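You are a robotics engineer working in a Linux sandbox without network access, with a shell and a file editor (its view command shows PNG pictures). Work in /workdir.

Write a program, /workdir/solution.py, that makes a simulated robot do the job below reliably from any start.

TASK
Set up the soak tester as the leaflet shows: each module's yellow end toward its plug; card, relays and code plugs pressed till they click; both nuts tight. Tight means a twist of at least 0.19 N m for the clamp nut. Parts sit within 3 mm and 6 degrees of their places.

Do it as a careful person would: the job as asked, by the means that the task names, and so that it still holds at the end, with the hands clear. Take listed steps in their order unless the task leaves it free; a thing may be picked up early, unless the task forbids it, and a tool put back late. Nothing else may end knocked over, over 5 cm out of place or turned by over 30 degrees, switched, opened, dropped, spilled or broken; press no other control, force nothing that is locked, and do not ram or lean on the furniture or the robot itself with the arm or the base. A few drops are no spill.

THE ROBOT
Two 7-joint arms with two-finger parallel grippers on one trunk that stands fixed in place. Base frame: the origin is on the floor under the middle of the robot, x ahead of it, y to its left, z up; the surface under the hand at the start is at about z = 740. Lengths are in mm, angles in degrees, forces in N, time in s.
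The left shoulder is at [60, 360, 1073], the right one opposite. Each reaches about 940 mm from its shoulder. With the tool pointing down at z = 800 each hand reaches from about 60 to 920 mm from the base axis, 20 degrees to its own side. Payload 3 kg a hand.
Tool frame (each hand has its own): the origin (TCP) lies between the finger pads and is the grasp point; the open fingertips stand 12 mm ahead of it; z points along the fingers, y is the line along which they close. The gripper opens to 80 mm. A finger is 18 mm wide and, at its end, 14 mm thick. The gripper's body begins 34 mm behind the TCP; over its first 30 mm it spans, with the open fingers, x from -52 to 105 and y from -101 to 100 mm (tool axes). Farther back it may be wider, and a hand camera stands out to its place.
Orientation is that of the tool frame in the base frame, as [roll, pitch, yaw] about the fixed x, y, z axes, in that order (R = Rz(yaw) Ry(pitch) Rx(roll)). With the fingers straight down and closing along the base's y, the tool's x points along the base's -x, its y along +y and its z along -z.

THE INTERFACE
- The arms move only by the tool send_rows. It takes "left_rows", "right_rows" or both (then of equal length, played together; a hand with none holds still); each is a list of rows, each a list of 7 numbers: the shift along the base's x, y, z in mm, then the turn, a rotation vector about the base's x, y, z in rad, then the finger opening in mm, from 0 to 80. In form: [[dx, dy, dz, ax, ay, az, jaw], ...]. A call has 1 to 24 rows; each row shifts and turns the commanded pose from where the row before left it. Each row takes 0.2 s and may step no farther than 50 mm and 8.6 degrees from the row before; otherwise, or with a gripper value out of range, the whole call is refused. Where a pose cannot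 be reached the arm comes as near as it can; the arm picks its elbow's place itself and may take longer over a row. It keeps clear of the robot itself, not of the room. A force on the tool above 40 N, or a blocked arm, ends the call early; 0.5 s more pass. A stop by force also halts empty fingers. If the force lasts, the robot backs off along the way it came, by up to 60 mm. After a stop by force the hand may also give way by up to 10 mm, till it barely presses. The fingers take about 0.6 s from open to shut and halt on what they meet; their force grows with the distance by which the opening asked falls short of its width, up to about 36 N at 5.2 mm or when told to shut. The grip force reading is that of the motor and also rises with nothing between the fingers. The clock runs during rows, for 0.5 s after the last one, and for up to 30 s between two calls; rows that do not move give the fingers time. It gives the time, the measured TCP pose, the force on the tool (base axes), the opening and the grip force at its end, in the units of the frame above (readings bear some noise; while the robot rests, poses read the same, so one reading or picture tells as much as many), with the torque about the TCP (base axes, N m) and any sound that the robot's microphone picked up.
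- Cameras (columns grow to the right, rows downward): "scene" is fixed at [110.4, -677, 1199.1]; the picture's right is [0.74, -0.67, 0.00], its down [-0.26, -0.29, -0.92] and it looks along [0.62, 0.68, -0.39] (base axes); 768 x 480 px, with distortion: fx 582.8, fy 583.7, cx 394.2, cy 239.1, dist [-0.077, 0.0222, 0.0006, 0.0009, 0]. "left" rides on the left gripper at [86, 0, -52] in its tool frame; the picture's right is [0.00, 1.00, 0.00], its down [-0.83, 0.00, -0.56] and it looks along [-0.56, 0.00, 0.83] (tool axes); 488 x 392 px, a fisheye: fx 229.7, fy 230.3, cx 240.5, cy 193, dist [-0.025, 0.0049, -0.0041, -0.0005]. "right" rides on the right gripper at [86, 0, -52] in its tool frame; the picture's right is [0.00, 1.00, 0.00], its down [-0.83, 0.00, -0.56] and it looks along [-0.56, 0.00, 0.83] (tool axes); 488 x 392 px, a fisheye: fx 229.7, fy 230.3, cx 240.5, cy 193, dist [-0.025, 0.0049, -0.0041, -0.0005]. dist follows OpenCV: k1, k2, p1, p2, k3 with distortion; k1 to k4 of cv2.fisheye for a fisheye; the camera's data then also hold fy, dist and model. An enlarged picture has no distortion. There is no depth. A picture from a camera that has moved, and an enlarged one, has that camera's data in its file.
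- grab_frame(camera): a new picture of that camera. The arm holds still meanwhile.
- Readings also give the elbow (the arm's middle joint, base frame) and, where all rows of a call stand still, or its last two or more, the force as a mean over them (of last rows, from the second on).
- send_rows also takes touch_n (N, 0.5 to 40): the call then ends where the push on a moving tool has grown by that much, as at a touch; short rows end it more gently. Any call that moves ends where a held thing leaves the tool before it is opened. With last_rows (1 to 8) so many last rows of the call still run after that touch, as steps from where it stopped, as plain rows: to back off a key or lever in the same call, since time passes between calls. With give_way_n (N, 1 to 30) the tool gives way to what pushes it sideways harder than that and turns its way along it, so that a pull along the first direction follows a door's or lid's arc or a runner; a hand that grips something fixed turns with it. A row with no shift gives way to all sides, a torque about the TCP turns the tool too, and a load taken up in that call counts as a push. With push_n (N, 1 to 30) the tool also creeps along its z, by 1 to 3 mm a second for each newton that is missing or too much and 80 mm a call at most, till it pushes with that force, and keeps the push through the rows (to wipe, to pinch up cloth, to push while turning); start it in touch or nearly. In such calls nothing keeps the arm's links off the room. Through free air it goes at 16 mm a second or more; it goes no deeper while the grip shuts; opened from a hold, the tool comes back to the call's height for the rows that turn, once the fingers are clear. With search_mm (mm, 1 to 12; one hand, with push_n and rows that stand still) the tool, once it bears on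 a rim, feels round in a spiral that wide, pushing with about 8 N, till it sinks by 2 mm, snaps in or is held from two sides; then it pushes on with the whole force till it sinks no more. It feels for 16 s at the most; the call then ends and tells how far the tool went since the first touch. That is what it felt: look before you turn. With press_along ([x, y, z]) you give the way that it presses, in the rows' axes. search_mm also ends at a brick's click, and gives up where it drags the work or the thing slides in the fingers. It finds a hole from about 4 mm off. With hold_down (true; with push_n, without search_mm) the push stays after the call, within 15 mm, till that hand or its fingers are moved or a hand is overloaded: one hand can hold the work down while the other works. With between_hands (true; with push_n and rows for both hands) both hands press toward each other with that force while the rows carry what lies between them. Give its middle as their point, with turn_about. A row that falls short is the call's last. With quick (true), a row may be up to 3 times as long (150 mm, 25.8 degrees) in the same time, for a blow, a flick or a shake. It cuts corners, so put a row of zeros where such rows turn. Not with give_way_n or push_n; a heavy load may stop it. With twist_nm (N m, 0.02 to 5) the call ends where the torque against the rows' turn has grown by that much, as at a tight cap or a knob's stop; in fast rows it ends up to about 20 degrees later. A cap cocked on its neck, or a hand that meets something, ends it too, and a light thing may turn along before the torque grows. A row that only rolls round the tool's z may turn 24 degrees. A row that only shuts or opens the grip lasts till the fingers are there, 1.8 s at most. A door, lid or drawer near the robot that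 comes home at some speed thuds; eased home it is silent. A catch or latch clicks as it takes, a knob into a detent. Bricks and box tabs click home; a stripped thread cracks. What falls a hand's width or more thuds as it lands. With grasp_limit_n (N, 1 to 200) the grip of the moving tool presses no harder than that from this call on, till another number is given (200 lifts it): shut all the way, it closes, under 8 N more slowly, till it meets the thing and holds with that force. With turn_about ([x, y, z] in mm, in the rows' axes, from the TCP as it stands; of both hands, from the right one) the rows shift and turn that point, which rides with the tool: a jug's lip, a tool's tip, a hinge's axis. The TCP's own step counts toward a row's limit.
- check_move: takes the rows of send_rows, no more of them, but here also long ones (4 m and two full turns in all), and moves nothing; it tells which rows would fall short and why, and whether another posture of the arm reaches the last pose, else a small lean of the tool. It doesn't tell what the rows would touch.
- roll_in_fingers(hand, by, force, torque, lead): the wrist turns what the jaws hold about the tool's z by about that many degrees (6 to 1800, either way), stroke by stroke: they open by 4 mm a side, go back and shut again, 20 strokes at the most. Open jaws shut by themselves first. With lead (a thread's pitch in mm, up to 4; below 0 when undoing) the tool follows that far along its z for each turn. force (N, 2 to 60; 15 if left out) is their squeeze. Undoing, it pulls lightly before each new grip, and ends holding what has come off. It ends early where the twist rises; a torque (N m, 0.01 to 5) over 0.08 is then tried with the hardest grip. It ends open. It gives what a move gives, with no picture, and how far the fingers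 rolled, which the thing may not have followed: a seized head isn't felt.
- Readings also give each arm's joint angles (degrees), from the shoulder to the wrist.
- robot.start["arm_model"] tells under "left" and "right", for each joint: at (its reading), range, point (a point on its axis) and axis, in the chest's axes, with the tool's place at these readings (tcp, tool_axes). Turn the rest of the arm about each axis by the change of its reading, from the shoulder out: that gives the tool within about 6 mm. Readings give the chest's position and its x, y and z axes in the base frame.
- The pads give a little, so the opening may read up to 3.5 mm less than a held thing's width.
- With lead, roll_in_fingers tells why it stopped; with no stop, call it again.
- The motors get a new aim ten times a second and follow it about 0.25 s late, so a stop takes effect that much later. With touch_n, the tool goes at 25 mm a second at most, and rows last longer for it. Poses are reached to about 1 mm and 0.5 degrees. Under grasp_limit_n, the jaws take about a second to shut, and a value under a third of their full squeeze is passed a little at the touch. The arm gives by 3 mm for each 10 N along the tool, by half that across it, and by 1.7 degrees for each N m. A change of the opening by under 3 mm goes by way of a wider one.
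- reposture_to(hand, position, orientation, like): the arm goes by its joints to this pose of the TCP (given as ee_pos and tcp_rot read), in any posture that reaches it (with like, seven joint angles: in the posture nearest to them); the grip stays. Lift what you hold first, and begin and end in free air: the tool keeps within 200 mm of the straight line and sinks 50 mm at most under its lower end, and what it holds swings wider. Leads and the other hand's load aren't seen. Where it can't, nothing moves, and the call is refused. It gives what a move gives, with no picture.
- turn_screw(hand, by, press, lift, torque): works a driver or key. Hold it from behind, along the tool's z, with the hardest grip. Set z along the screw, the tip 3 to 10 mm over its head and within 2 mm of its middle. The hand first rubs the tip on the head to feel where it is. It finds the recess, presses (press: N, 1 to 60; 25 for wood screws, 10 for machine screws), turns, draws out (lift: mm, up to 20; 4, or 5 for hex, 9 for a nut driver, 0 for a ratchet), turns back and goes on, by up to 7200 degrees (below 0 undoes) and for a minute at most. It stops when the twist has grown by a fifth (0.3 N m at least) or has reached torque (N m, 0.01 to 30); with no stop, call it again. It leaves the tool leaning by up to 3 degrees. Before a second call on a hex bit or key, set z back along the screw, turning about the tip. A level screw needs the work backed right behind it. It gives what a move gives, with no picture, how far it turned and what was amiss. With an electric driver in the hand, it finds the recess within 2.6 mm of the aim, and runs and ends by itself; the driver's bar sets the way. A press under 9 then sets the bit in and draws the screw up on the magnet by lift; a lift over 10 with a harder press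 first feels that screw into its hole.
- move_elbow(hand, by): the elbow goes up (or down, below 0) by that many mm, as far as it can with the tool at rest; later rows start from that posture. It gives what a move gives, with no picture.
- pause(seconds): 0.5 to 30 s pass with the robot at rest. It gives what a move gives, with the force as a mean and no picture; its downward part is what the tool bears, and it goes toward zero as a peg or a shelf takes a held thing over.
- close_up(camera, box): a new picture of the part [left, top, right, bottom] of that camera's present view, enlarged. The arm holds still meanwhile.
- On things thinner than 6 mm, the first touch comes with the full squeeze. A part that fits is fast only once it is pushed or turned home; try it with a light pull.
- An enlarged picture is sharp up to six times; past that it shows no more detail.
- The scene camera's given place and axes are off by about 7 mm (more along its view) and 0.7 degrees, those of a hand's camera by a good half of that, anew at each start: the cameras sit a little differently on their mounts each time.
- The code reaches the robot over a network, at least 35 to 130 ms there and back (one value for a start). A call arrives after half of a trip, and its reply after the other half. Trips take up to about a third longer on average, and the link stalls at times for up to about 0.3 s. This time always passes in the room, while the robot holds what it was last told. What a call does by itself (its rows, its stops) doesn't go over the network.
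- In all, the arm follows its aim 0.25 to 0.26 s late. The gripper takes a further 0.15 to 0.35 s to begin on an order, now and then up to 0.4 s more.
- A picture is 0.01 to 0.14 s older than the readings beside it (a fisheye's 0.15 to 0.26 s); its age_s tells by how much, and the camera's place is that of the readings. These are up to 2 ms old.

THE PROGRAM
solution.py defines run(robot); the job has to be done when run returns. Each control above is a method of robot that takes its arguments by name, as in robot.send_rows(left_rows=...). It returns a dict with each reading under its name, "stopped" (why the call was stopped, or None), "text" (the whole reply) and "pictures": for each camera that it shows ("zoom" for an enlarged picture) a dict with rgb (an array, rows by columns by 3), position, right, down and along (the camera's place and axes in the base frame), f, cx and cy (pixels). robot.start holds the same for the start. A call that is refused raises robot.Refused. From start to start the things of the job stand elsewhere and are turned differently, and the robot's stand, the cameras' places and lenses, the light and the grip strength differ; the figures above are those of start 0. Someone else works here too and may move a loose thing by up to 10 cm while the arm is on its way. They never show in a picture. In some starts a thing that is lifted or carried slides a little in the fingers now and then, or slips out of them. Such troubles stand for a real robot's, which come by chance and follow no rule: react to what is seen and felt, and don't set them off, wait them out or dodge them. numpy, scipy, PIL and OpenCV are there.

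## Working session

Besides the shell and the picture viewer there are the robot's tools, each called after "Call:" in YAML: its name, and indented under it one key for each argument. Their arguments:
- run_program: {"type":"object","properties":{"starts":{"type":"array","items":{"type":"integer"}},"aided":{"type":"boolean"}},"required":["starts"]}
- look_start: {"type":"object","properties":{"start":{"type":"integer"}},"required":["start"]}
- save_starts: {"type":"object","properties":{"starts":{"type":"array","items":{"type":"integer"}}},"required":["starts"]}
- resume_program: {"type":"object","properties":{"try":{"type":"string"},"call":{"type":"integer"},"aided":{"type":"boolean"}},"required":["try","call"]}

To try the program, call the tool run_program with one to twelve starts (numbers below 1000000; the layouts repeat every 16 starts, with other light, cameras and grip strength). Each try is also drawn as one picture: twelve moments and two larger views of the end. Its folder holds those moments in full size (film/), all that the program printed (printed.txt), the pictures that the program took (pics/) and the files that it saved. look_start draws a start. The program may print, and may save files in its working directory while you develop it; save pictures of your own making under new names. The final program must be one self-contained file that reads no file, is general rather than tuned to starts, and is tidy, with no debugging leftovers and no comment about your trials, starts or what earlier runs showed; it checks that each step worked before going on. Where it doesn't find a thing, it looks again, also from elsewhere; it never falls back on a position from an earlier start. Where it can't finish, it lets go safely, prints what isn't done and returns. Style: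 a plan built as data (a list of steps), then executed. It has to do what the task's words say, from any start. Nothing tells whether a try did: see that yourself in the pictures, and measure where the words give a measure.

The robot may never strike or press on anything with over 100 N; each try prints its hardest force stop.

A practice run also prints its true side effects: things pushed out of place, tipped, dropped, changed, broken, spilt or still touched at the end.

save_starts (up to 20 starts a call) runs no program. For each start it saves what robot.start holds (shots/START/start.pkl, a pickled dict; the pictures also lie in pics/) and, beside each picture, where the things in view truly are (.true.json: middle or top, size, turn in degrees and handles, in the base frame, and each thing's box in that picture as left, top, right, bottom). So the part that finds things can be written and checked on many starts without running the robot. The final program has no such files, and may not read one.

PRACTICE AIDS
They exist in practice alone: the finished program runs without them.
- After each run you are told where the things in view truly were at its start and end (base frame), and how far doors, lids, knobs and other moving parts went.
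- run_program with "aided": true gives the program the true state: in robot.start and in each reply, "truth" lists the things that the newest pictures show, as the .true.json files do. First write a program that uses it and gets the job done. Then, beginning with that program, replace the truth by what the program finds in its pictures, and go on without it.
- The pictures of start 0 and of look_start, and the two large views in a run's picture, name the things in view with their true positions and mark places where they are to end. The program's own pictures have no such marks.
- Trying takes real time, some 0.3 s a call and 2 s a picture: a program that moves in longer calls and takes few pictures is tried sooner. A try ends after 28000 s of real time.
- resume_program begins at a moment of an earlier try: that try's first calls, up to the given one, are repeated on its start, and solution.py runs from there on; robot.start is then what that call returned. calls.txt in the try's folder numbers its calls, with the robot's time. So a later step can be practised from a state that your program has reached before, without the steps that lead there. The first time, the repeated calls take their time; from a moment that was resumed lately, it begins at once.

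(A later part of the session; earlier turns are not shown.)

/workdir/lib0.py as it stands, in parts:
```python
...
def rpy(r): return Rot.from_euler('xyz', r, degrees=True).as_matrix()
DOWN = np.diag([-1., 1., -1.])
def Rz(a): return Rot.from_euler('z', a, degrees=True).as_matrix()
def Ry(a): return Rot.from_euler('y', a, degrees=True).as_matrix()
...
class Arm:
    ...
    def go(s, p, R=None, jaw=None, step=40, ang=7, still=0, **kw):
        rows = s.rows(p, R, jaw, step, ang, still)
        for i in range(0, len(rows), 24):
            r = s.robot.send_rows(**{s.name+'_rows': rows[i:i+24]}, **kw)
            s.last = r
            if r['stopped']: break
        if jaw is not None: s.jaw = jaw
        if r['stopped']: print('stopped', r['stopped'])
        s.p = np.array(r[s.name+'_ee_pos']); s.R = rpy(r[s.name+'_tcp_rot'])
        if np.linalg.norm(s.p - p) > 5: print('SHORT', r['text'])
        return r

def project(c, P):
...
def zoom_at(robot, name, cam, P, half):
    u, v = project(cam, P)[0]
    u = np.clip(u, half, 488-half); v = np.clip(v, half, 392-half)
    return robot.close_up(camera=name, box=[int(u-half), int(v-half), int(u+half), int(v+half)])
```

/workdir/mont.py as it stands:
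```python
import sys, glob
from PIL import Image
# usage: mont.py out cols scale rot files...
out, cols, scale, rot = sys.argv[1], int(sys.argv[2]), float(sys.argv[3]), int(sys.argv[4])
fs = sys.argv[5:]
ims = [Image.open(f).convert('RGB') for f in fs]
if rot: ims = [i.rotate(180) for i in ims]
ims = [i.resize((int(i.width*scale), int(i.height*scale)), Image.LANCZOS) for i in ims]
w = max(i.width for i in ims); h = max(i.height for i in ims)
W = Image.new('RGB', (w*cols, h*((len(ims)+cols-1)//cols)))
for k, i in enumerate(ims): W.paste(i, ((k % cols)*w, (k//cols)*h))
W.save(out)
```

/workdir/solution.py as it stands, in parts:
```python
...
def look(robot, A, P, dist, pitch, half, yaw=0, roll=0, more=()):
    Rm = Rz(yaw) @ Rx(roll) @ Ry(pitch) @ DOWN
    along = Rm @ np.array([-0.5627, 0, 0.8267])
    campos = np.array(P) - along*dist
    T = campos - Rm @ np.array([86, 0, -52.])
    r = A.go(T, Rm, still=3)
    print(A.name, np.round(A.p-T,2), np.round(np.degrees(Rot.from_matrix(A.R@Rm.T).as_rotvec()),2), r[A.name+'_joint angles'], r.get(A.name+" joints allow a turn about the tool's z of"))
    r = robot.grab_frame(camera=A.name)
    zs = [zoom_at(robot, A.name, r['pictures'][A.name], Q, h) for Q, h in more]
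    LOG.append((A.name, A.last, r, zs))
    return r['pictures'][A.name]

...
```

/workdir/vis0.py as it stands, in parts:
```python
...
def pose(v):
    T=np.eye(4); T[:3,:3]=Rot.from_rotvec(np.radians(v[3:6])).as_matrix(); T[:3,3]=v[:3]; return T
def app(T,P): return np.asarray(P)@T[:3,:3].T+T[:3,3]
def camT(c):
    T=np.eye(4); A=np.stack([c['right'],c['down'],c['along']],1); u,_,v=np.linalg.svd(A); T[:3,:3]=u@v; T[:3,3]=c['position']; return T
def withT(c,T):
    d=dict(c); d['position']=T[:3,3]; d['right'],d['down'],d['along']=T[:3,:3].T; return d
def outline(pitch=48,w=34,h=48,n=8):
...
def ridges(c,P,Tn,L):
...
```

View /workdir/pics/a.png

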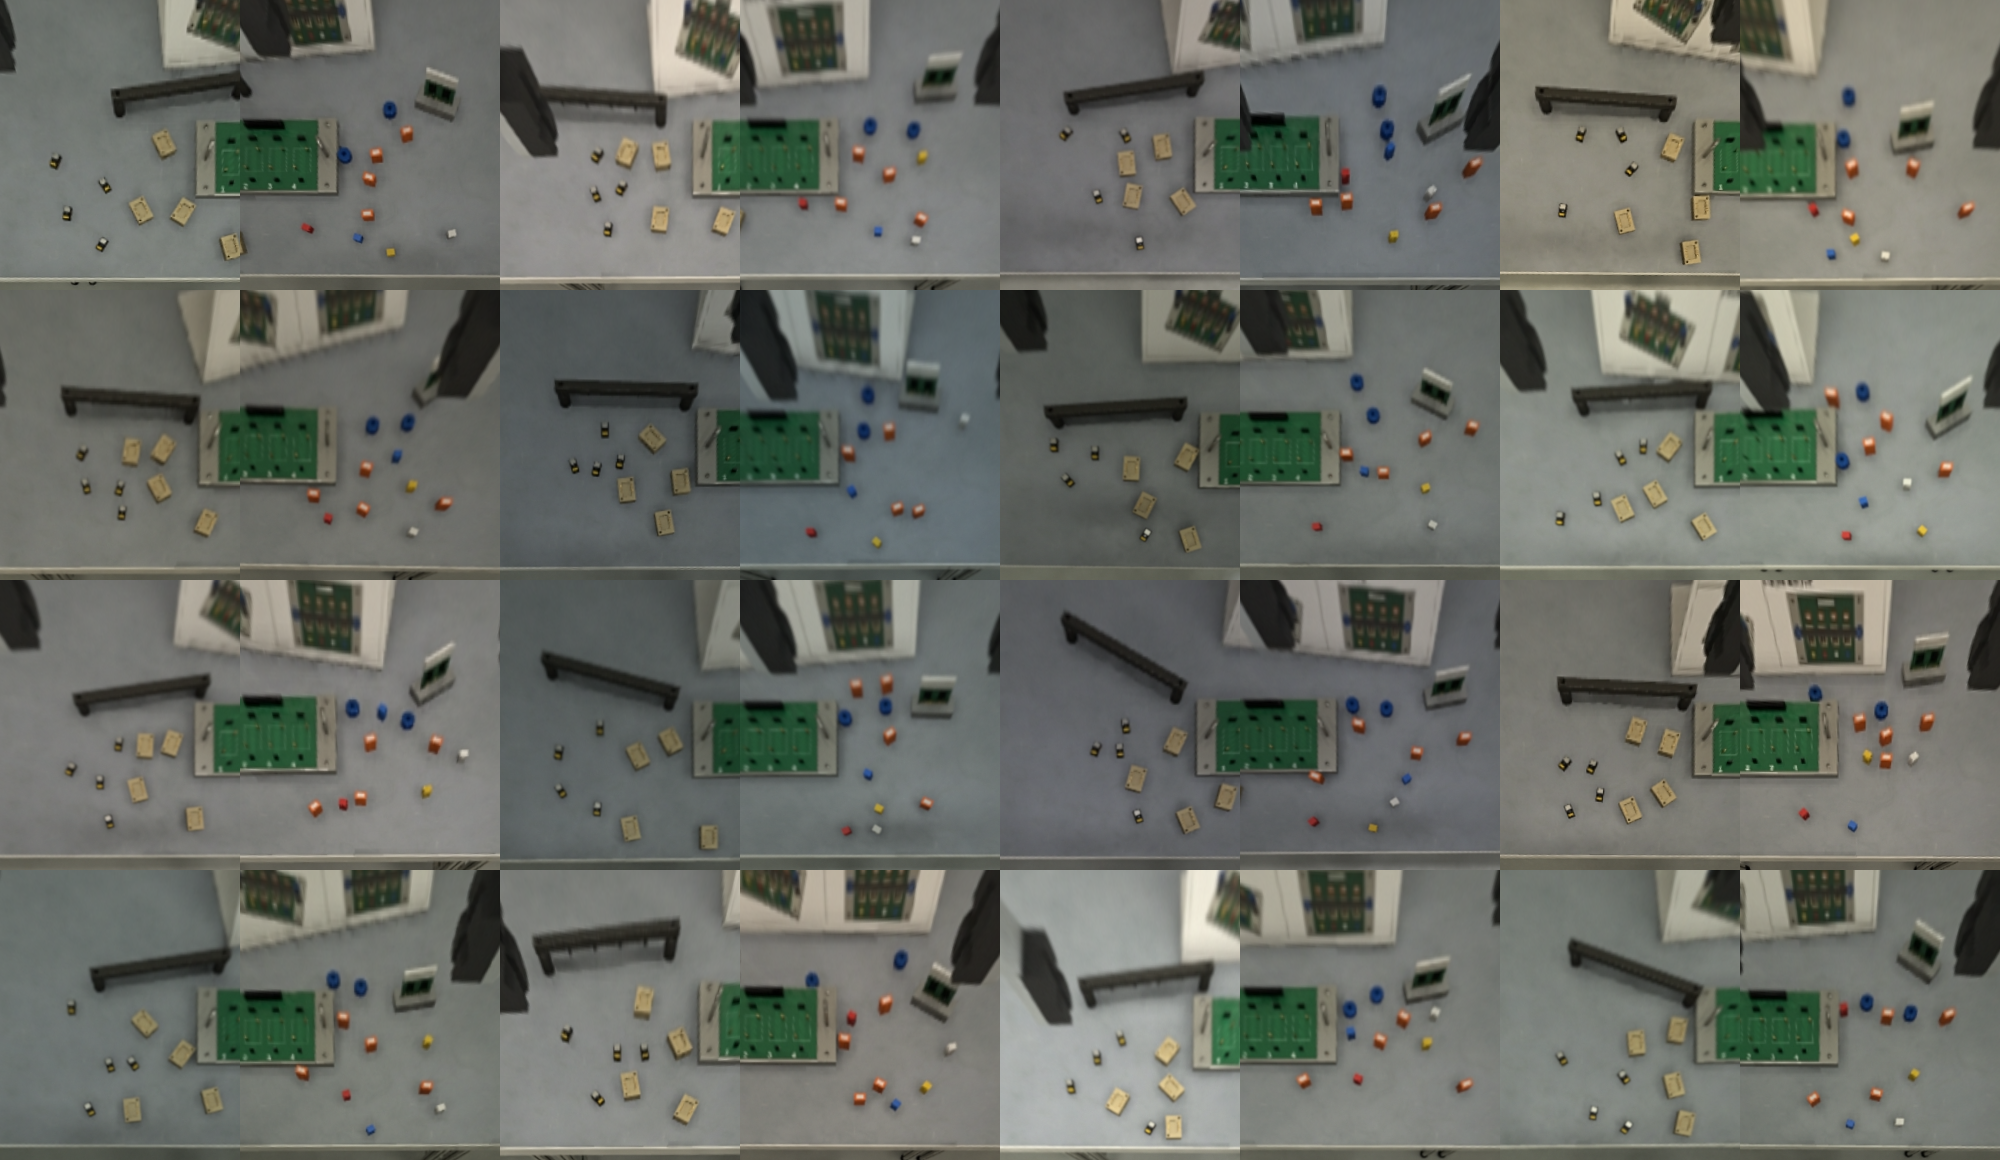

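```bash
cd /workdir; cat > meas.py <<'E'
from vis0 import *
import glob
from PIL import Image
CAL={'right':np.array([-0.13,-2.17,1.51,-0.11,0.05,-0.47]),'left':np.array([0.74,2.38,6.02,-0.07,-0.21,-0.08])}
BRD={'right':pose(np.array([779.67,-50.77,754.11,0,0,0.1])),'left':pose(np.array([780.18,-50.61,753.39,0,0,-0.05]))}
def load(f,arm):
    c=json.load(open(f[:-4]+'.json')); c['rgb']=np.array(Image.open(f).convert('RGB'))
    return withT(c,np.linalg.inv(BRD[arm])@camT(c)@pose(CAL[arm]))
def inb(c,arm): return withT(c,np.linalg.inv(BRD[arm])@camT(c)@pose(CAL[arm]))
def rect(x,y,sx,sy): return np.array([[x-sx/2,y-sy/2],[x+sx/2,y-sy/2],[x+sx/2,y+sy/2],[x-sx/2,y+sy/2]])
def circ(x,y,d,n=24): a=np.arange(n)*2*np.pi/n; return np.stack([x+d/2*np.cos(a),y+d/2*np.sin(a)],1)
def lift(p,z): return np.c_[p,np.full(len(p),z)]
def prism(p,z0,z1): return np.vstack([lift(p,z0),lift(p,z1)])
def sil(c,V,step=5):
    """silhouette samples of convex hull: (i,j,t)"""
    uv=project(c,V); h=cv2.convexHull(uv.astype(np.float32),returnPoints=False,clockwise=False).ravel()
    out=[]
    for i,j in zip(h,np.roll(h,-1)):
        L=np.linalg.norm(uv[i]-uv[j]); n=int(L/step+.5)
        if L>30: ts=np.linspace(.1,.9,n)
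        else: ts=(np.arange(max(n,1))+.5)/max(n,1)
        out+=[(i,j,t) for t in ts]
    o=np.array(out); i,j,t=o[:,0].astype(int),o[:,1].astype(int),o[:,2:]
    p=uv[i]*(1-t)+uv[j]*t; d=uv[j]-uv[i]; d/=np.linalg.norm(d,axis=1)[:,None]; n=np.stack([d[:,1],-d[:,0]],1)
    n*=np.sign(((p-uv.mean(0))*n).sum(1))[:,None]
    return i,j,t,p,n
def find(c,p,n,tone,L):
    img=c['rgb'].astype(np.float32)@np.array(tone,np.float32)
    s=np.arange(-L-3,L+3.01,.5); a=np.linspace(-2,2,5); t=np.stack([-n[:,1],n[:,0]],1)
    Q=(p[:,None,None]+n[:,None,None]*s[None,:,None,None]+t[:,None,None]*a[None,None,:,None]).astype(np.float32)
    pr=cv2.remap(img,Q[...,0].reshape(len(p),-1),Q[...,1].reshape(len(p),-1),cv2.INTER_LINEAR,borderMode=cv2.BORDER_REPLICATE).reshape(len(p),len(s),-1).mean(2)
    g=-gaussian_filter1d(pr,2,axis=1,order=1)[:,6:-6]*2; s=s[6:-6]
    i=np.clip(g.argmax(1),1,len(s)-2); k=np.arange(len(p))
    d=(g[k,i-1]-g[k,i+1])/(2*(g[k,i-1]-2*g[k,i]+g[k,i+1])-1e-9)
    ok=(g[k,i]>1)&(np.abs(d)<=.5)&(p.min(1)>5)&(p.max(1)<483)
    return p+n*(s[i]+d*.5)[:,None],ok
def fit(views,model,x0,fixed=(),Ls=(20,12,6,4,3),out=None):
    x=dict(x0); keys=[k for k in x if k not in fixed]
    for L in Ls:
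        obs=[]
        for c in views:
            for m,(V,tone) in enumerate(model(**x)):
                i,j,t,p,n=sil(c,V); q,ok=find(c,p,n,tone,L); obs.append((c,m,i[ok],j[ok],t[ok],q[ok],n[ok]))
        def f(v):
            M=model(**{**x,**dict(zip(keys,v))})
            return np.concatenate([((project(c,M[m][0][i]*(1-t)+M[m][0][j]*t)-q)*n).sum(1) for c,m,i,j,t,q,n in obs]+[(v-[x0[k] for k in keys])*.05])
        s=least_squares(f,np.array([x[k] for k in keys],float),loss='cauchy',f_scale=max(.5,L/8)); x.update(zip(keys,s.x))
    print({k:round(float(v),2) for k,v in x.items()},'med',np.median(np.abs(s.fun)).round(2))
    if out:
        ims=[]
        for c in views:
            im=c['rgb'].copy()
            for V,_ in model(**x):
                for p in sil(c,V)[3]: cv2.circle(im,tuple(int(round(a)) for a in p),0,(255,0,255),-1)
            ims.append(im[::-1,::-1])
        cv2.imwrite(out,np.hstack(ims)[...,::-1])
    return x
def at(x,y,z,a,V): return app(pose(np.array([x,y,z,0,0,a])),V)
Z=sorted(glob.glob('runs/004_start0/pics/*zoom.png'))
E
cat > t.py <<'E'
from meas import *
DARK=[-.33,-.33,-.33]; LIGHT=[.33,.33,.33]; YEL=[.5,.5,-1]; OR=[1,0,-1]; RED=[1,-1,0]; BLUE=[-1,0,1]
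print('socket')
fit([load(Z[i],'left') for i in (0,1)],lambda x,y,z,a,l,w,h,hx,hy,d,pl,pw:[(at(x,y,z,a,prism(rect(0,0,l,w),0,h)),YEL)]+[(at(x,y,z,a,lift(circ(s*hx,-s*hy,d),h)),DARK) for s in (1,-1)],
  dict(x=-95,y=165.6,z=-13.6,a=-32,l=46,w=32,h=11,hx=18,hy=11.5,d=4.6,pl=0,pw=0),out='pics/a1.png')
print('module')
fit([load(Z[i],'left') for i in (2,3)],lambda x,y,z,a,l,w,h,sx,sl,sw,cx,cl,cw,ch:[(at(x,y,z,a,prism(rect(0,0,l,w),0,h)),DARK),(at(x,y,z,a,lift(rect(sx,0,sl,sw),h)),YEL),(at(x,y,z,a,prism(rect(cx,0,cl,cw),h,ch)),LIGHT)],
  dict(x=-40,y=324.6,z=-13.6,a=33,l=26,w=15,h=7,sx=-8.5,sl=4.5,sw=11,cx=7,cl=9,cw=12,ch=8.5),out='pics/a2.png')
print('relay')
fit([load(Z[i],'right') for i in (6,7)],lambda x,y,z,a,l,w,h,ll,lw:[(at(x,y,z,a,prism(rect(0,0,l,w),0,h)),OR),(at(x,y,z,a,lift(rect(0,0,ll,lw),h)),[0,0,1])],
  dict(x=-37,y=-205,z=-13.6,a=-17,l=14,w=22,h=20,ll=7,lw=14),out='pics/a3.png')
print('plug')
fit([load(Z[i],'right') for i in (8,9)],lambda x,y,z,a,l,w,h:[(at(x,y,z,a,prism(rect(0,0,l,w),0,h)),RED)],
  dict(x=-135,y=-80,z=-13.6,a=-25,l=12,w=15,h=17),out='pics/a4.png')
print('card')
fit([load(Z[i],'right') for i in (10,11)],lambda x,y,z,a,t,l,w,h,h0,cy,cz,cw,ch,cx:[(at(x,y,z,a,prism(rect(0,0,l,w),h0,h)@Ry(t).T),LIGHT)]+[(at(x,y,z,a,prism(rect(cx,s*cy,.01,cw),cz-ch/2,cz+ch/2)@Ry(t).T),DARK) for s in (1,-1)],
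  dict(x=123,y=-341,z=-7.6,a=-21,t=0,l=7,w=60,h=46,h0=34,cy=14,cz=21,cw=16,ch=14,cx=-2),fixed=('z',),out='pics/a5.png')
E
python3 t.py; python3 mont.py pics/a.png 2 1 0 pics/a[1-5].png
```

```text
socket
{'x': -95.58, 'y': 165.65, 'z': -12.76, 'a': -32.06, 'l': 45.55, 'w': 31.68, 'h': 10.76, 'hx': 17.86, 'hy': 11.4, 'd': 4.73, 'pl': 0.0, 'pw': 0.0} med 0.11
module
{'x': -39.61, 'y': 324.04, 'z': -14.39, 'a': 33.49, 'l': 24.83, 'w': 14.59, 'h': 7.61, 'sx': -9.2, 'sl': 4.07, 'sw': 10.05, 'cx': 6.47, 'cl': 8.41, 'cw': 10.9, 'ch': 9.17} med 0.17
relay
{'x': -36.85, 'y': -205.87, 'z': -13.68, 'a': -17.22, 'l': 13.73, 'w': 21.6, 'h': 19.94, 'll': 7.01, 'lw': 13.93} med 0.21
plug
{'x': -134.46, 'y': -80.7, 'z': -14.16, 'a': -24.16, 'l': 11.88, 'w': 15.02, 'h': 16.52} med 0.13
card
{'x': 121.88, 'y': -341.99, 'z': -7.6, 'a': -20.41, 't': 1.24, 'l': 6.57, 'w': 58.99, 'h': 45.47, 'h0': 34.15, 'cy': 13.8, 'cz': 20.87, 'cw': 15.57, 'ch': 26.5, 'cx': -3.25} med 0.11
```

View /workdir/pics/a.png

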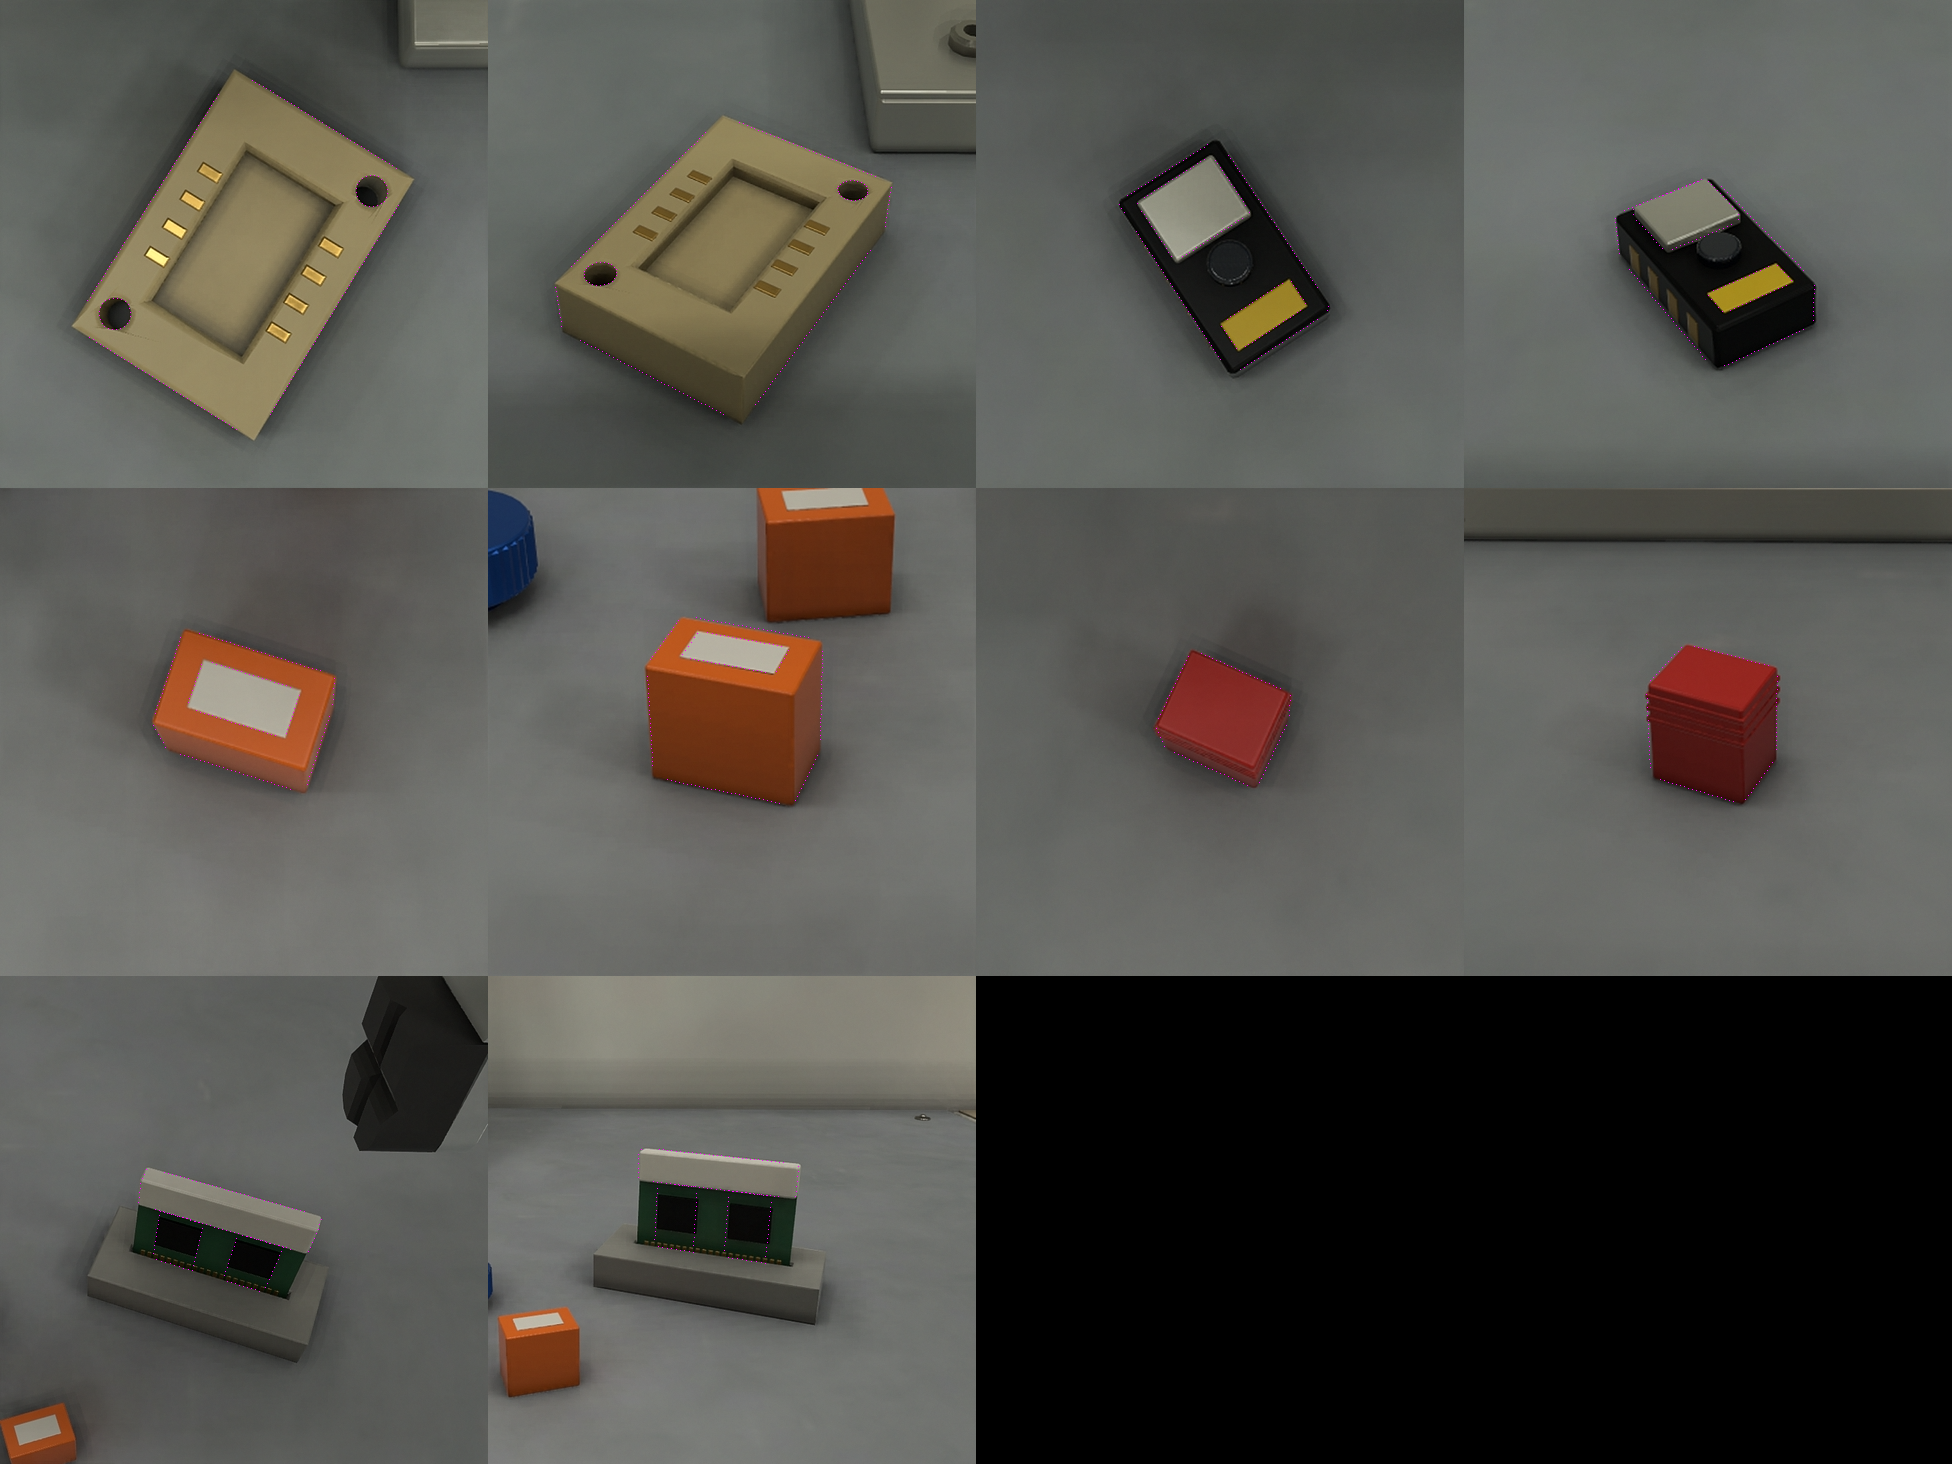

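```bash
cd /workdir; cat > t.py <<'E'
from meas import *
DARK=[-.33,-.33,-.33]; LIGHT=[.33,.33,.33]; YEL=[.5,.5,-1]; OR=[1,0,-1]; RED=[1,-1,0]; BLUE=[-1,0,1]; NG=[0,-1,0]
LOG=pickle.load(open('runs/006_start0/cal0.pkl','rb'))
def refit(c):
    P,Tn=outline(48,33.65,47.6); T0=camT(c); v=np.zeros(6)
    for L in (6,3):
        q,n,ok=ridges(withT(c,T0@pose(v)),P,Tn,L)
        v=least_squares(lambda v:np.r_[((project(withT(c,T0@pose(v)),P)-q)*n).sum(1)[ok],v*[1,1,1,5,5,5]],v,loss='cauchy',f_scale=.5).x
    return withT(c,T0@pose(v))
V=[refit(inb(z['pictures']['zoom'],LOG[i][0])) for i in (0,1,2,3,4,8,11,12,15,16,17,18) for z in LOG[i][3][1:]]
V2=[refit(load(Z[i],'right')) for i in (13,14,15,16,18,19,20,21)]
YS=(72,24,-24,-72)
def hdr(x,y,l,w,h,c): return np.vstack([prism(rect(x,y,l,w),0,h-c*1.5),lift(rect(x,y,l-2*c,w-2*c),h)])
print('plug hdr');fit(V+V2,lambda x,y,l,w,h,c:[(hdr(x,y+Y,l,w,h,c),NG) for Y in YS],dict(x=-42,y=0,l=6,w=8,h=7,c=.8),Ls=(8,4,3))
print('relay hdr');fit(V+V2,lambda x,y,l,w,h,c:[(hdr(x,y+Y,l,w,h,c),NG) for Y in YS],dict(x=41,y=0,l=6,w=14,h=7,c=.8),Ls=(8,4,3))
print('slot');fit(V+V2,lambda x,y,l,w,h:[(prism(rect(x,y,l,w),0,h),NG)],dict(x=66,y=0,l=10,w=74,h=12),Ls=(12,8,4,3))
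print('pins');fit(V+V2,lambda x,y,d,h:[(np.vstack([prism(circ(s*x,Y-s*y,d),0,h-1.2),lift(circ(s*x,Y-s*y,d-2),h)]),[1,-1,0]) for Y in YS for s in (1,-1)],dict(x=18,y=11.5,d=3.5,h=7),Ls=(6,4,3))
print('pcb');fit(V+V2,lambda x,y,l,w:[(lift(rect(x,y,l,w),0),[-1,1,0])],dict(x=9,y=0,l=140,w=204),Ls=(12,8,4,3))
print('nut');fit([load(Z[12],'right'),load(Z[17],'right'),load(Z[21],'right')],lambda x,y,d,h0,h,dh:[(prism(circ(x,y,d),h0,h),BLUE),(lift(circ(x,y,dh),h),DARK)],dict(x=95,y=-243,d=26,h0=-10,h=0,dh=8),Ls=(40,20,12,8,4,3),out='pics/a1.png')
def vert(c,x,y0,y1,z0,z1,res):
    Zs,Y=np.meshgrid(np.arange(z1,z0,-res),np.arange(y1,y0,-res),indexing='ij')
    uv=project(c,np.stack([np.full(Y.size,x),Y.ravel(),Zs.ravel()],1)).astype(np.float32)
    im=cv2.remap(c['rgb'],uv[:,0].reshape(Y.shape),uv[:,1].reshape(Y.shape),cv2.INTER_LINEAR)
    for z in range(int(np.ceil(z0/10))*10,z1,10): cv2.line(im,(0,int((z1-z)/res)),(20,int((z1-z)/res)),(255,0,255)); cv2.putText(im,str(z),(22,int((z1-z)/res)+4),0,.4,(255,0,255))
    for y in range(int(np.ceil(y0/10))*10,y1,10): cv2.line(im,(int((y1-y)/res),0),(int((y1-y)/res),12),(255,0,255)); cv2.putText(im,str(y),(int((y1-y)/res)-12,24),0,.35,(255,0,255))
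    return im
cv2.imwrite('pics/a2.png',np.hstack([vert(c,8,-150,-100,-15,55,.143) for c in (V2[7],V2[2],inb(LOG[2][3][2]['pictures']['zoom'],'right'))])[...,::-1])
E
python3 t.py; python3 mont.py pics/a.png 1 .8 0 pics/a[1-2].png
```

```text
plug hdr
{'x': -41.95, 'y': 0.03, 'l': 5.83, 'w': 7.9, 'h': 6.72, 'c': 0.81} med 0.21
relay hdr
{'x': 40.0, 'y': -0.02, 'l': 5.81, 'w': 13.87, 'h': 6.54, 'c': 0.67} med 0.21
slot
{'x': 65.99, 'y': -0.05, 'l': 10.69, 'w': 73.91, 'h': 9.83} med 0.16
pins
{'x': 17.99, 'y': 11.51, 'd': 3.8, 'h': 7.19} med 0.25
pcb
{'x': 9.88, 'y': -0.02, 'l': 139.99, 'w': 203.88} med 0.2
nut
{'x': 103.44, 'y': -244.89, 'd': 26.73, 'h0': -9.01, 'h': 1.47, 'dh': 8.7} med 1.07
```

View /workdir/pics/a.png

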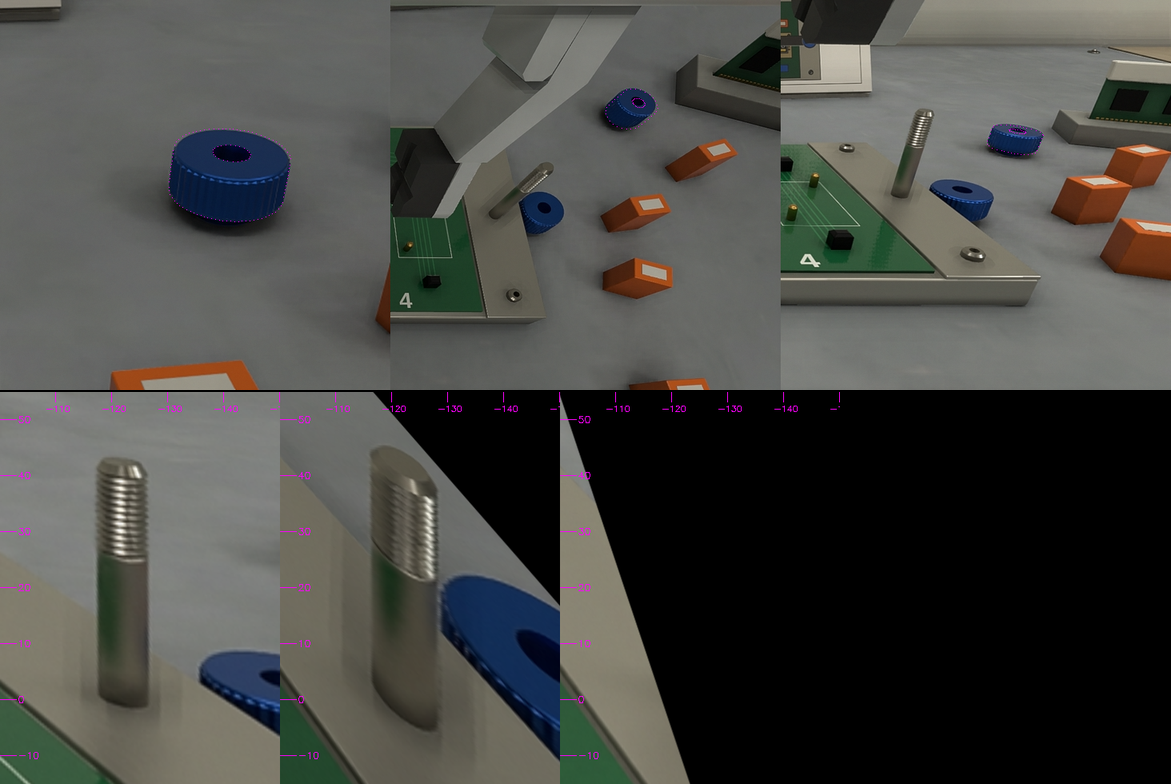

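```bash
cd /workdir; sed -i "s/print('SHORT', r\['text'\])/print('SHORT', s.name, np.round(s.p-p))/" lib0.py; cat lib0.py > solution.py; cat >> solution.py <<'E'
LOG = []
def run(robot):
    R = Arm(robot, 'right'); L = Arm(robot, 'left')
    L.go([600, 100, 950], DOWN, jaw=30, still=2)
    Rm = Rz(90) @ Ry(-56) @ DOWN
    R.go(np.array([570, -330, 975]) - Rm @ np.array([86, 0, -52.]), Rm, still=3)
    for yaw in (0, -90):
        L.go([600, 100, 950], Rz(yaw) @ DOWN, jaw=30, still=3)
        r = robot.grab_frame(camera='right')
        LOG.append((L.last, zoom_at(robot, 'right', r['pictures']['right'], [600-30*(yaw==0), 100, 1000], 65), zoom_at(robot, 'right', r['pictures']['right'], [600, 100, 960], 35)))
    pickle.dump(LOG, open('hand.pkl', 'wb'))
    L.go([549, 400, 1100], DOWN)
    R.go([600, -300, 1000], DOWN)
    rng = np.random.default_rng(0)
    R.go([740, -100, 850], DOWN, still=2)
    cmd = None
    def send(rows):
        r = robot.send_rows(right_rows=[list(map(float, x))+[0,0,0,80] for x in rows]); return np.array(r['right_ee_pos']), r
    base = R.p.copy(); cmd = base.copy()
    for name in ('plain', 'down', 'dither', 'spiral', 'slow'):
        E = []; A = []
        for k in range(8):
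            T = base + rng.uniform(-25, 25, 3)*[1,1,0]
            rows = [(T+[0,0,12]-cmd)/2]*2
            if name == 'plain': rows = [(T-cmd)/2]*2
            if name == 'down': rows += [[0,0,0]]+[[0,0,-4]]*3
            if name == 'slow': rows += [[0,0,0]]+[[0,0,-1]]*12
            if name == 'dither':
                pts = [np.array([0,0,12.])]+[np.array([1,1,1])*a*(-1)**i for i, a in enumerate([2,1.6,1.3,1,.8,.6,.45,.3,.15,0])]
                rows += list(np.diff(pts, axis=0))
            if name == 'spiral':
                pts = [np.array([0,0,12.])]+[np.array([np.cos(i*np.pi/2),np.sin(i*np.pi/2),.7*np.cos(i*np.pi/2+2)])*a for i, a in enumerate(np.linspace(2.5,0,16))]
                rows += list(np.diff(pts, axis=0))
            p, r = send(rows+[[0,0,0]]*2); cmd = T
            E.append(p-T); A.append(np.degrees(Rot.from_matrix(rpy(r['right_tcp_rot'])@DOWN.T).as_rotvec()))
        print(name, 'mean', np.mean(E,0).round(2), 'sd', np.std(E,0).round(2), np.mean(A,0).round(2), np.std(A,0).round(2))
    for j in (40, 30, 20, 10, 0, 80):
        r = robot.send_rows(right_rows=[[0,0,0,0,0,0,j]]); print(j, r['right_width'], r['right_grasp_force'], r['time'])
E
```

```text
(no output)
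```

Call:
run_program:
  starts: [0]

```text
start 0: the program ran to its end; ended at 153 s after 59 calls; force stops 0; side effects: none; picture: runs/007_start0/film.png
truly, at the start (base frame, mm): test socket middle [614.0, 19.0, 745.0], turned -75.0 degrees; test socket middle [685.0, 115.0, 745.0], turned -122.0 degrees; test socket middle [823.0, 154.0, 745.0], turned -64.0 degrees; test socket middle [688.0, 200.0, 745.0], turned -62.0 degrees; reference module middle [620.0, 279.0, 744.0], turned -121.0 degrees; reference module middle [790.0, 374.0, 744.0], turned -111.0 degrees; reference module middle [740.0, 274.0, 744.0], turned -57.0 degrees; reference module middle [683.0, 350.0, 744.0], turned -99.0 degrees; clamp bar middle [913.0, 123.0, 757.0], turned -82.0 degrees; logger card middle [903.0, -392.0, 769.0], turned -111.0 degrees; relay middle [743.0, -256.0, 750.0], turned -107.0 degrees; relay middle [792.0, -270.0, 750.0], turned -82.0 degrees; relay middle [671.0, -253.0, 750.0], turned -86.0 degrees; relay middle [835.0, -330.0, 750.0], turned -73.0 degrees; code plug middle [597.0, -299.0, 748.0], turned -85.0 degrees; code plug middle [645.0, -131.0, 748.0], turned -115.0 degrees
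truly, at the end (base frame, mm): test socket middle [614.0, 19.0, 745.0], turned -75.0 degrees; test socket middle [685.0, 115.0, 745.0], turned -122.0 degrees; test socket middle [823.0, 154.0, 745.0], turned -64.0 degrees; test socket middle [688.0, 200.0, 745.0], turned -62.0 degrees; reference module middle [620.0, 279.0, 744.0], turned -121.0 degrees; reference module middle [790.0, 374.0, 744.0], turned -111.0 degrees; reference module middle [740.0, 274.0, 744.0], turned -57.0 degrees; reference module middle [683.0, 350.0, 744.0], turned -99.0 degrees; clamp bar middle [913.0, 123.0, 757.0], turned -82.0 degrees; logger card middle [903.0, -392.0, 769.0], turned -111.0 degrees; relay middle [743.0, -256.0, 750.0], turned -107.0 degrees; relay middle [792.0, -270.0, 750.0], turned -82.0 degrees; relay middle [671.0, -253.0, 750.0], turned -86.0 degrees; relay middle [835.0, -330.0, 750.0], turned -73.0 degrees; code plug middle [597.0, -299.0, 748.0], turned -85.0 degrees; code plug middle [645.0, -131.0, 748.0], turned -115.0 degrees
plain mean [0.16 0.76 0.24] sd [0.35 0.39 0.41] [0.2 0.  0.3] [0. 0. 0.]
down mean [0.35 0.6  0.46] sd [0.22 0.26 0.18] [0.2 0.  0.3] [0. 0. 0.]
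dither mean [0.23 0.42 0.3 ] sd [0.3  0.27 0.28] [0.2 0.  0.3] [0. 0. 0.]
spiral mean [-0.09  0.41  0.24] sd [0.29 0.39 0.32] [0.2 0.  0.3] [0. 0. 0.]
slow mean [-0.17  0.09  0.25] sd [0.25 0.16 0.18] [0.2 0.  0.3] [0. 0. 0.]
40 40.0 0.1 147.2
30 29.8 0.1 148.2
20 20.0 0.0 149.4
10 10.2 0.0 150.4
0 0.0 28.2 151.4
80 79.7 0.0 153.0
```

```bash
cd /workdir; cat > t.py <<'E'
from meas import *
LOG=pickle.load(open('runs/007_start0/hand.pkl','rb'))
ims=[]
for k,(last,z1,z2) in enumerate(LOG):
    T=np.eye(4); T[:3,:3]=rpy(last['left_tcp_rot']); T[:3,3]=last['left_ee_pos']
    for z,(a0,a1,z0,z1_,res,g) in ((z1,(-120,120,-160,20,.3,20)),(z2,(-40,40,-45,15,.1,5))):
        c=z['pictures']['zoom']; c=withT(c,np.linalg.inv(T)@camT(c)@pose(CAL['right']))
        Zs,A=np.meshgrid(np.arange(z0,z1_,res),np.arange(a0,a1,res),indexing='ij')
        P=np.stack([A.ravel(),0*A.ravel(),Zs.ravel()],1) if k==0 else np.stack([0*A.ravel(),A.ravel(),Zs.ravel()],1)
        uv=project(c,P).astype(np.float32)
        im=cv2.remap(c['rgb'],uv[:,0].reshape(A.shape),uv[:,1].reshape(A.shape),cv2.INTER_LINEAR)
        im=(255*(im/255.)**.7).astype(np.uint8); o=im.copy()
        for v in range(z0,z1_,g): cv2.line(o,(0,int((v-z0)/res)),(800,int((v-z0)/res)),(255,0,255)); cv2.putText(im,str(v),(2,int((v-z0)/res)+12),0,.4,(255,255,0))
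        for v in range(a0,a1,g): cv2.line(o,(int((v-a0)/res),0),(int((v-a0)/res),800),(255,0,255)); cv2.putText(im,str(v),(int((v-a0)/res)+2,590),0,.4,(255,255,0))
        ims.append(cv2.addWeighted(im,.75,o,.25,0)[:600,:800])
    print(c['position'])
cv2.imwrite('pics/a.png',np.vstack([np.hstack(ims[:2]),np.hstack(ims[2:])])[...,::-1])
E
python3 t.py
```

```text
[  30.   -430.19  -22.88]
[-429.66  -29.13  -20.88]
```

View /workdir/pics/a.png

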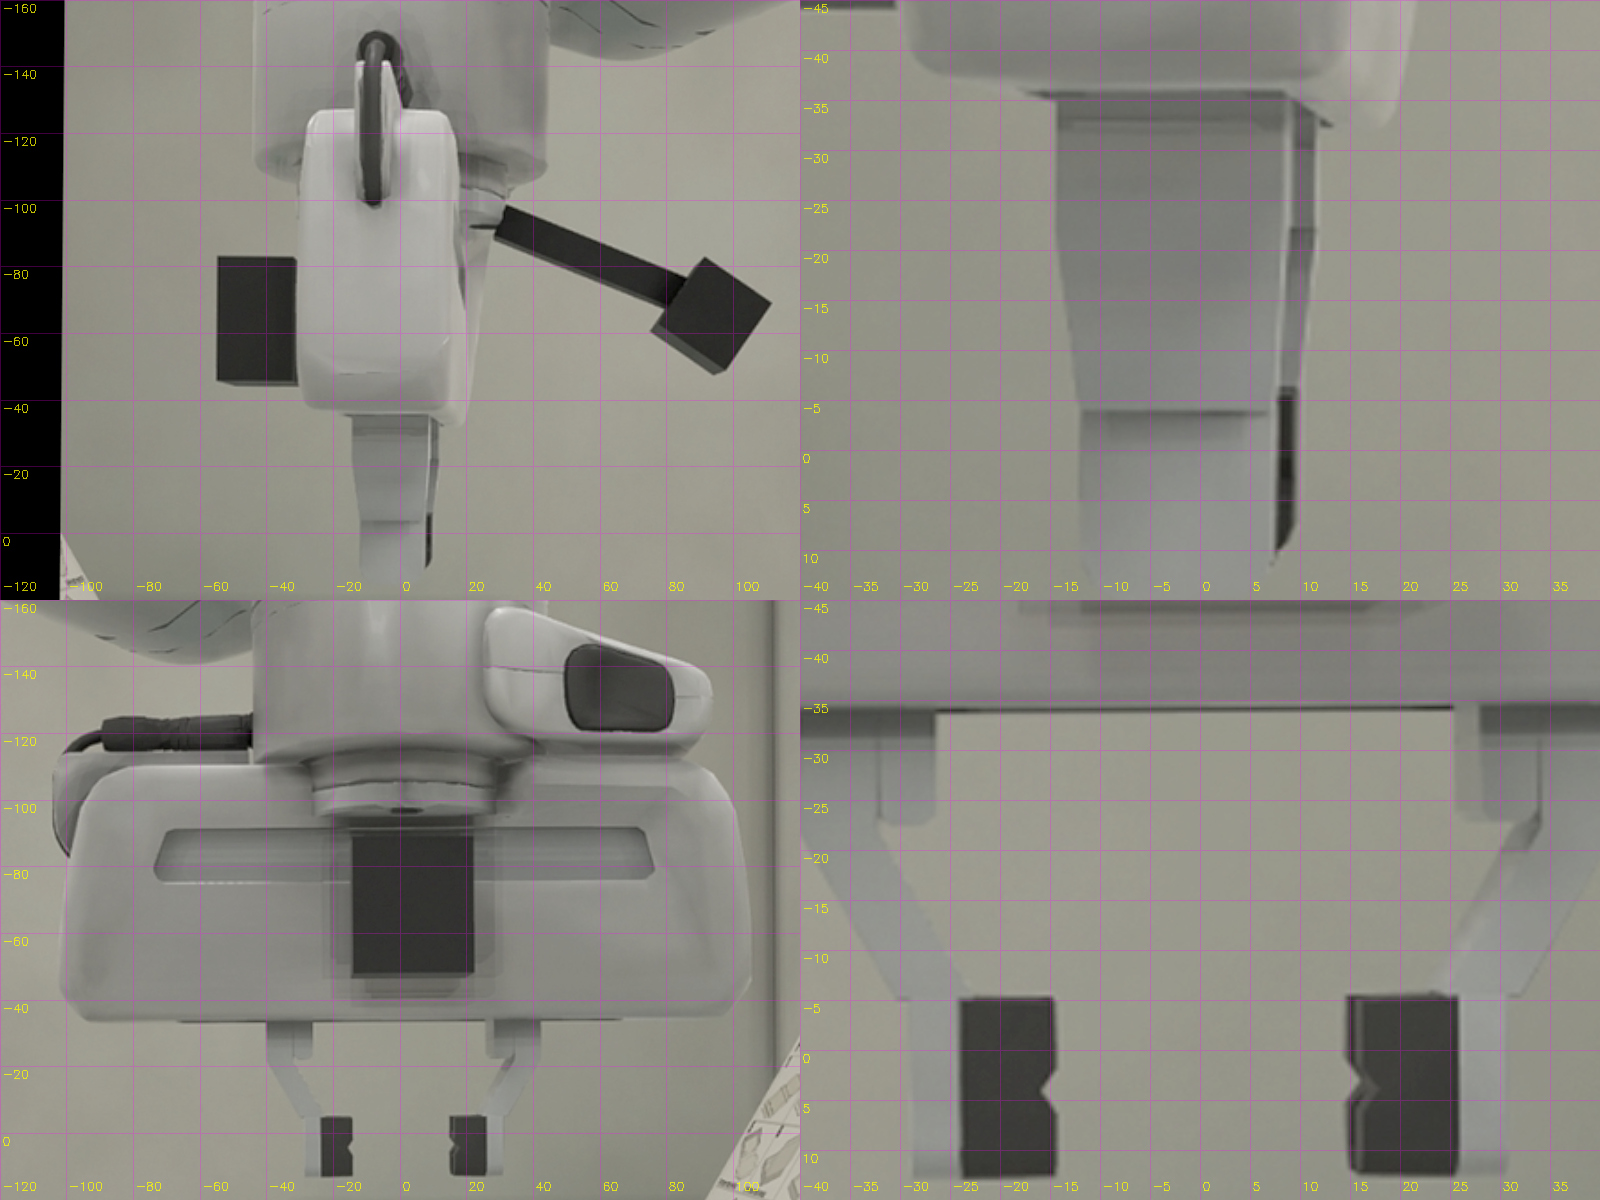

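```bash
cd /workdir; cat > t.py <<'E'
from meas import *
for s in range(0,16,2):
    d=pickle.load(open(f'shots/{s}/start.pkl','rb')); o=[]
    for n in ('left','right'):
        c=d['pictures'][n]; R=rpy(d[n+'_tcp_rot']); p=np.array(d[n+'_ee_pos'])
        o+=[R.T@(c['position']-p), np.degrees(Rot.from_matrix(R.T@camT(c)[:3,:3]).as_rotvec()), p-np.array(d['arm_model'][n]['tcp'])-[0,0,1073]]
    print(s,*o, d['pictures']['left']['f'],d['pictures']['left']['cx'],d['pictures']['left']['dist'][0])
DARK=[-.33,-.33,-.33]; LIGHT=[.33,.33,.33]
def vert(c,T,y0,y1,z0,z1,res):
    Zs,Y=np.meshgrid(np.arange(z1,z0,-res),np.arange(y1,y0,-res),indexing='ij')
    uv=project(c,app(T,np.stack([0*Y.ravel(),Y.ravel(),Zs.ravel()],1))).astype(np.float32)
    im=cv2.remap(c['rgb'],uv[:,0].reshape(Y.shape),uv[:,1].reshape(Y.shape),cv2.INTER_LINEAR)
    im=(255*(im/255.)**.5).astype(np.uint8)
    for z in range(int(np.ceil(z0/5))*5,z1,5): cv2.line(im,(0,int((z1-z)/res)),(20,int((z1-z)/res)),(255,0,255)); cv2.putText(im,str(z),(22,int((z1-z)/res)+4),0,.4,(255,0,255))
    for y in range(int(np.ceil(y0/10))*10,y1,10): cv2.line(im,(int((y1-y)/res),0),(int((y1-y)/res),12),(255,0,255)); cv2.putText(im,str(y),(int((y1-y)/res)-12,24),0,.35,(255,0,255))
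    return im
V=[load(Z[5],'left'),load(Z[4],'left'),load(Z[16],'right'),load(Z[19],'right'),load(Z[20],'right')]
x=fit(V,lambda x,y,z,a,l,w,h,h0,s,d,dh:[(at(x,y,z,a,prism(rect(0,0,w,l),h0,h)),DARK)]+[(at(x,y,z,a,prism(circ(0,k*s,d),0,h0)),DARK) for k in (1,-1)]+[(at(x,y,z,a,lift(circ(0,k*s,dh),h)),DARK) for k in (1,-1)],
  dict(x=133,y=173.6,z=-13.6,a=8,l=268,w=18,h=34,h0=24,s=122,d=24,dh=9),fixed=('z',),Ls=(10,6,4,3),out='pics/a1.png')
T=pose(np.array([x['x'],x['y'],x['z'],0,0,x['a']]))
cv2.imwrite('pics/a2.png',vert(V[1],T,-140,100,-5,45,.15)[...,::-1])
fit([load(Z[i],'left') for i in (0,1)],lambda x,y,z,a,pl,pw,ph:[(at(x,y,z,a,lift(rect(0,0,pl,pw),ph)),LIGHT)],
  dict(x=-95.58,y=165.65,z=-12.76,a=-32.06,pl=26,pw=15.5,ph=7),fixed='xyza',Ls=(8,5,3),out='pics/a3.png')
E
python3 t.py; python3 -c "
from PIL import Image
a,b,c=[Image.open(f'pics/a{i}.png') for i in (1,2,3)]
a=a.resize((1600,320)); W=Image.new('RGB',(1600,320+b.height+c.height)); W.paste(a,(0,0)); W.paste(b,(0,320)); W.paste(c,(0,320+b.height)); W.save('pics/a.png')"
```

```text
0 [ 86.2   0.1 -51.3] [-26.81 -26.85  87.16] [ 0.2 -0.2 -0.1] [ 86.9  -0.6 -51.8] [-26.79 -26.84  87.15] [ 0.  -0.1 -0.1] 229.7 240.5 -0.025
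2 [ 86.7  -0.2 -50.9] [-26.75 -26.86  87.13] [ 0.1 -0.3  0. ] [ 86.8    0.45 -52.  ] [-26.78 -26.84  87.05] [-0.2 -0.2 -0.1] 229.7 240.5 -0.025
4 [ 86.3  -0.3 -50.7] [-26.84 -26.79  87.12] [ 0.2 -0.4  0.2] [ 87.1   -0.15 -51.7 ] [-26.86 -26.75  87.06] [-0.1 -0.2  0.1] 229.7 240.5 -0.025
6 [ 86.2  -0.3 -51.4] [-26.87 -26.88  87.12] [ 0.1 -0.1 -0.1] [ 86.6  -0.5 -52. ] [-26.88 -26.88  87.11] [-0.3 -0.2 -0.1] 229.7 240.5 -0.025
8 [ 85.8  -0.  -50.7] [-26.85 -26.85  87.09] [0.  0.  0.1] [ 86.3  -0.9 -51.6] [-26.83 -26.88  87.1 ] [-0.1 -0.1  0.1] 229.7 240.5 -0.025
10 [ 86.5   0.2 -51.2] [-26.82 -26.84  87.11] [ 0.  -0.4  0.1] [ 86.2   0.6 -51.8] [-26.81 -26.88  87.1 ] [-0.2 -0.2 -0.1] 229.7 240.5 -0.025
12 [ 86.6    0.25 -51.2 ] [-26.85 -26.77  87.02] [ 0.1 -0.4 -0.1] [ 85.7   0.4 -51.9] [-26.82 -26.79  87.1 ] [ 0.1 -0.3  0. ] 229.7 240.5 -0.025
14 [ 86.    -0.15 -50.7 ] [-26.97 -26.74  87.06] [ 0.1 -0.2  0.2] [ 86.4   -0.45 -52.  ] [-26.98 -26.75  87.03] [-0.2 -0.4 -0.1] 229.7 240.5 -0.025
{'x': 132.01, 'y': 173.22, 'z': -13.6, 'a': 8.64, 'l': 267.41, 'w': 17.82, 'h': 33.53, 'h0': 23.96, 's': 121.98, 'd': 23.74, 'dh': 9.02} med 0.11
{'x': -95.58, 'y': 165.65, 'z': -12.76, 'a': -32.06, 'pl': 25.76, 'pw': 14.64, 'ph': 8.79} med 0.34
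```

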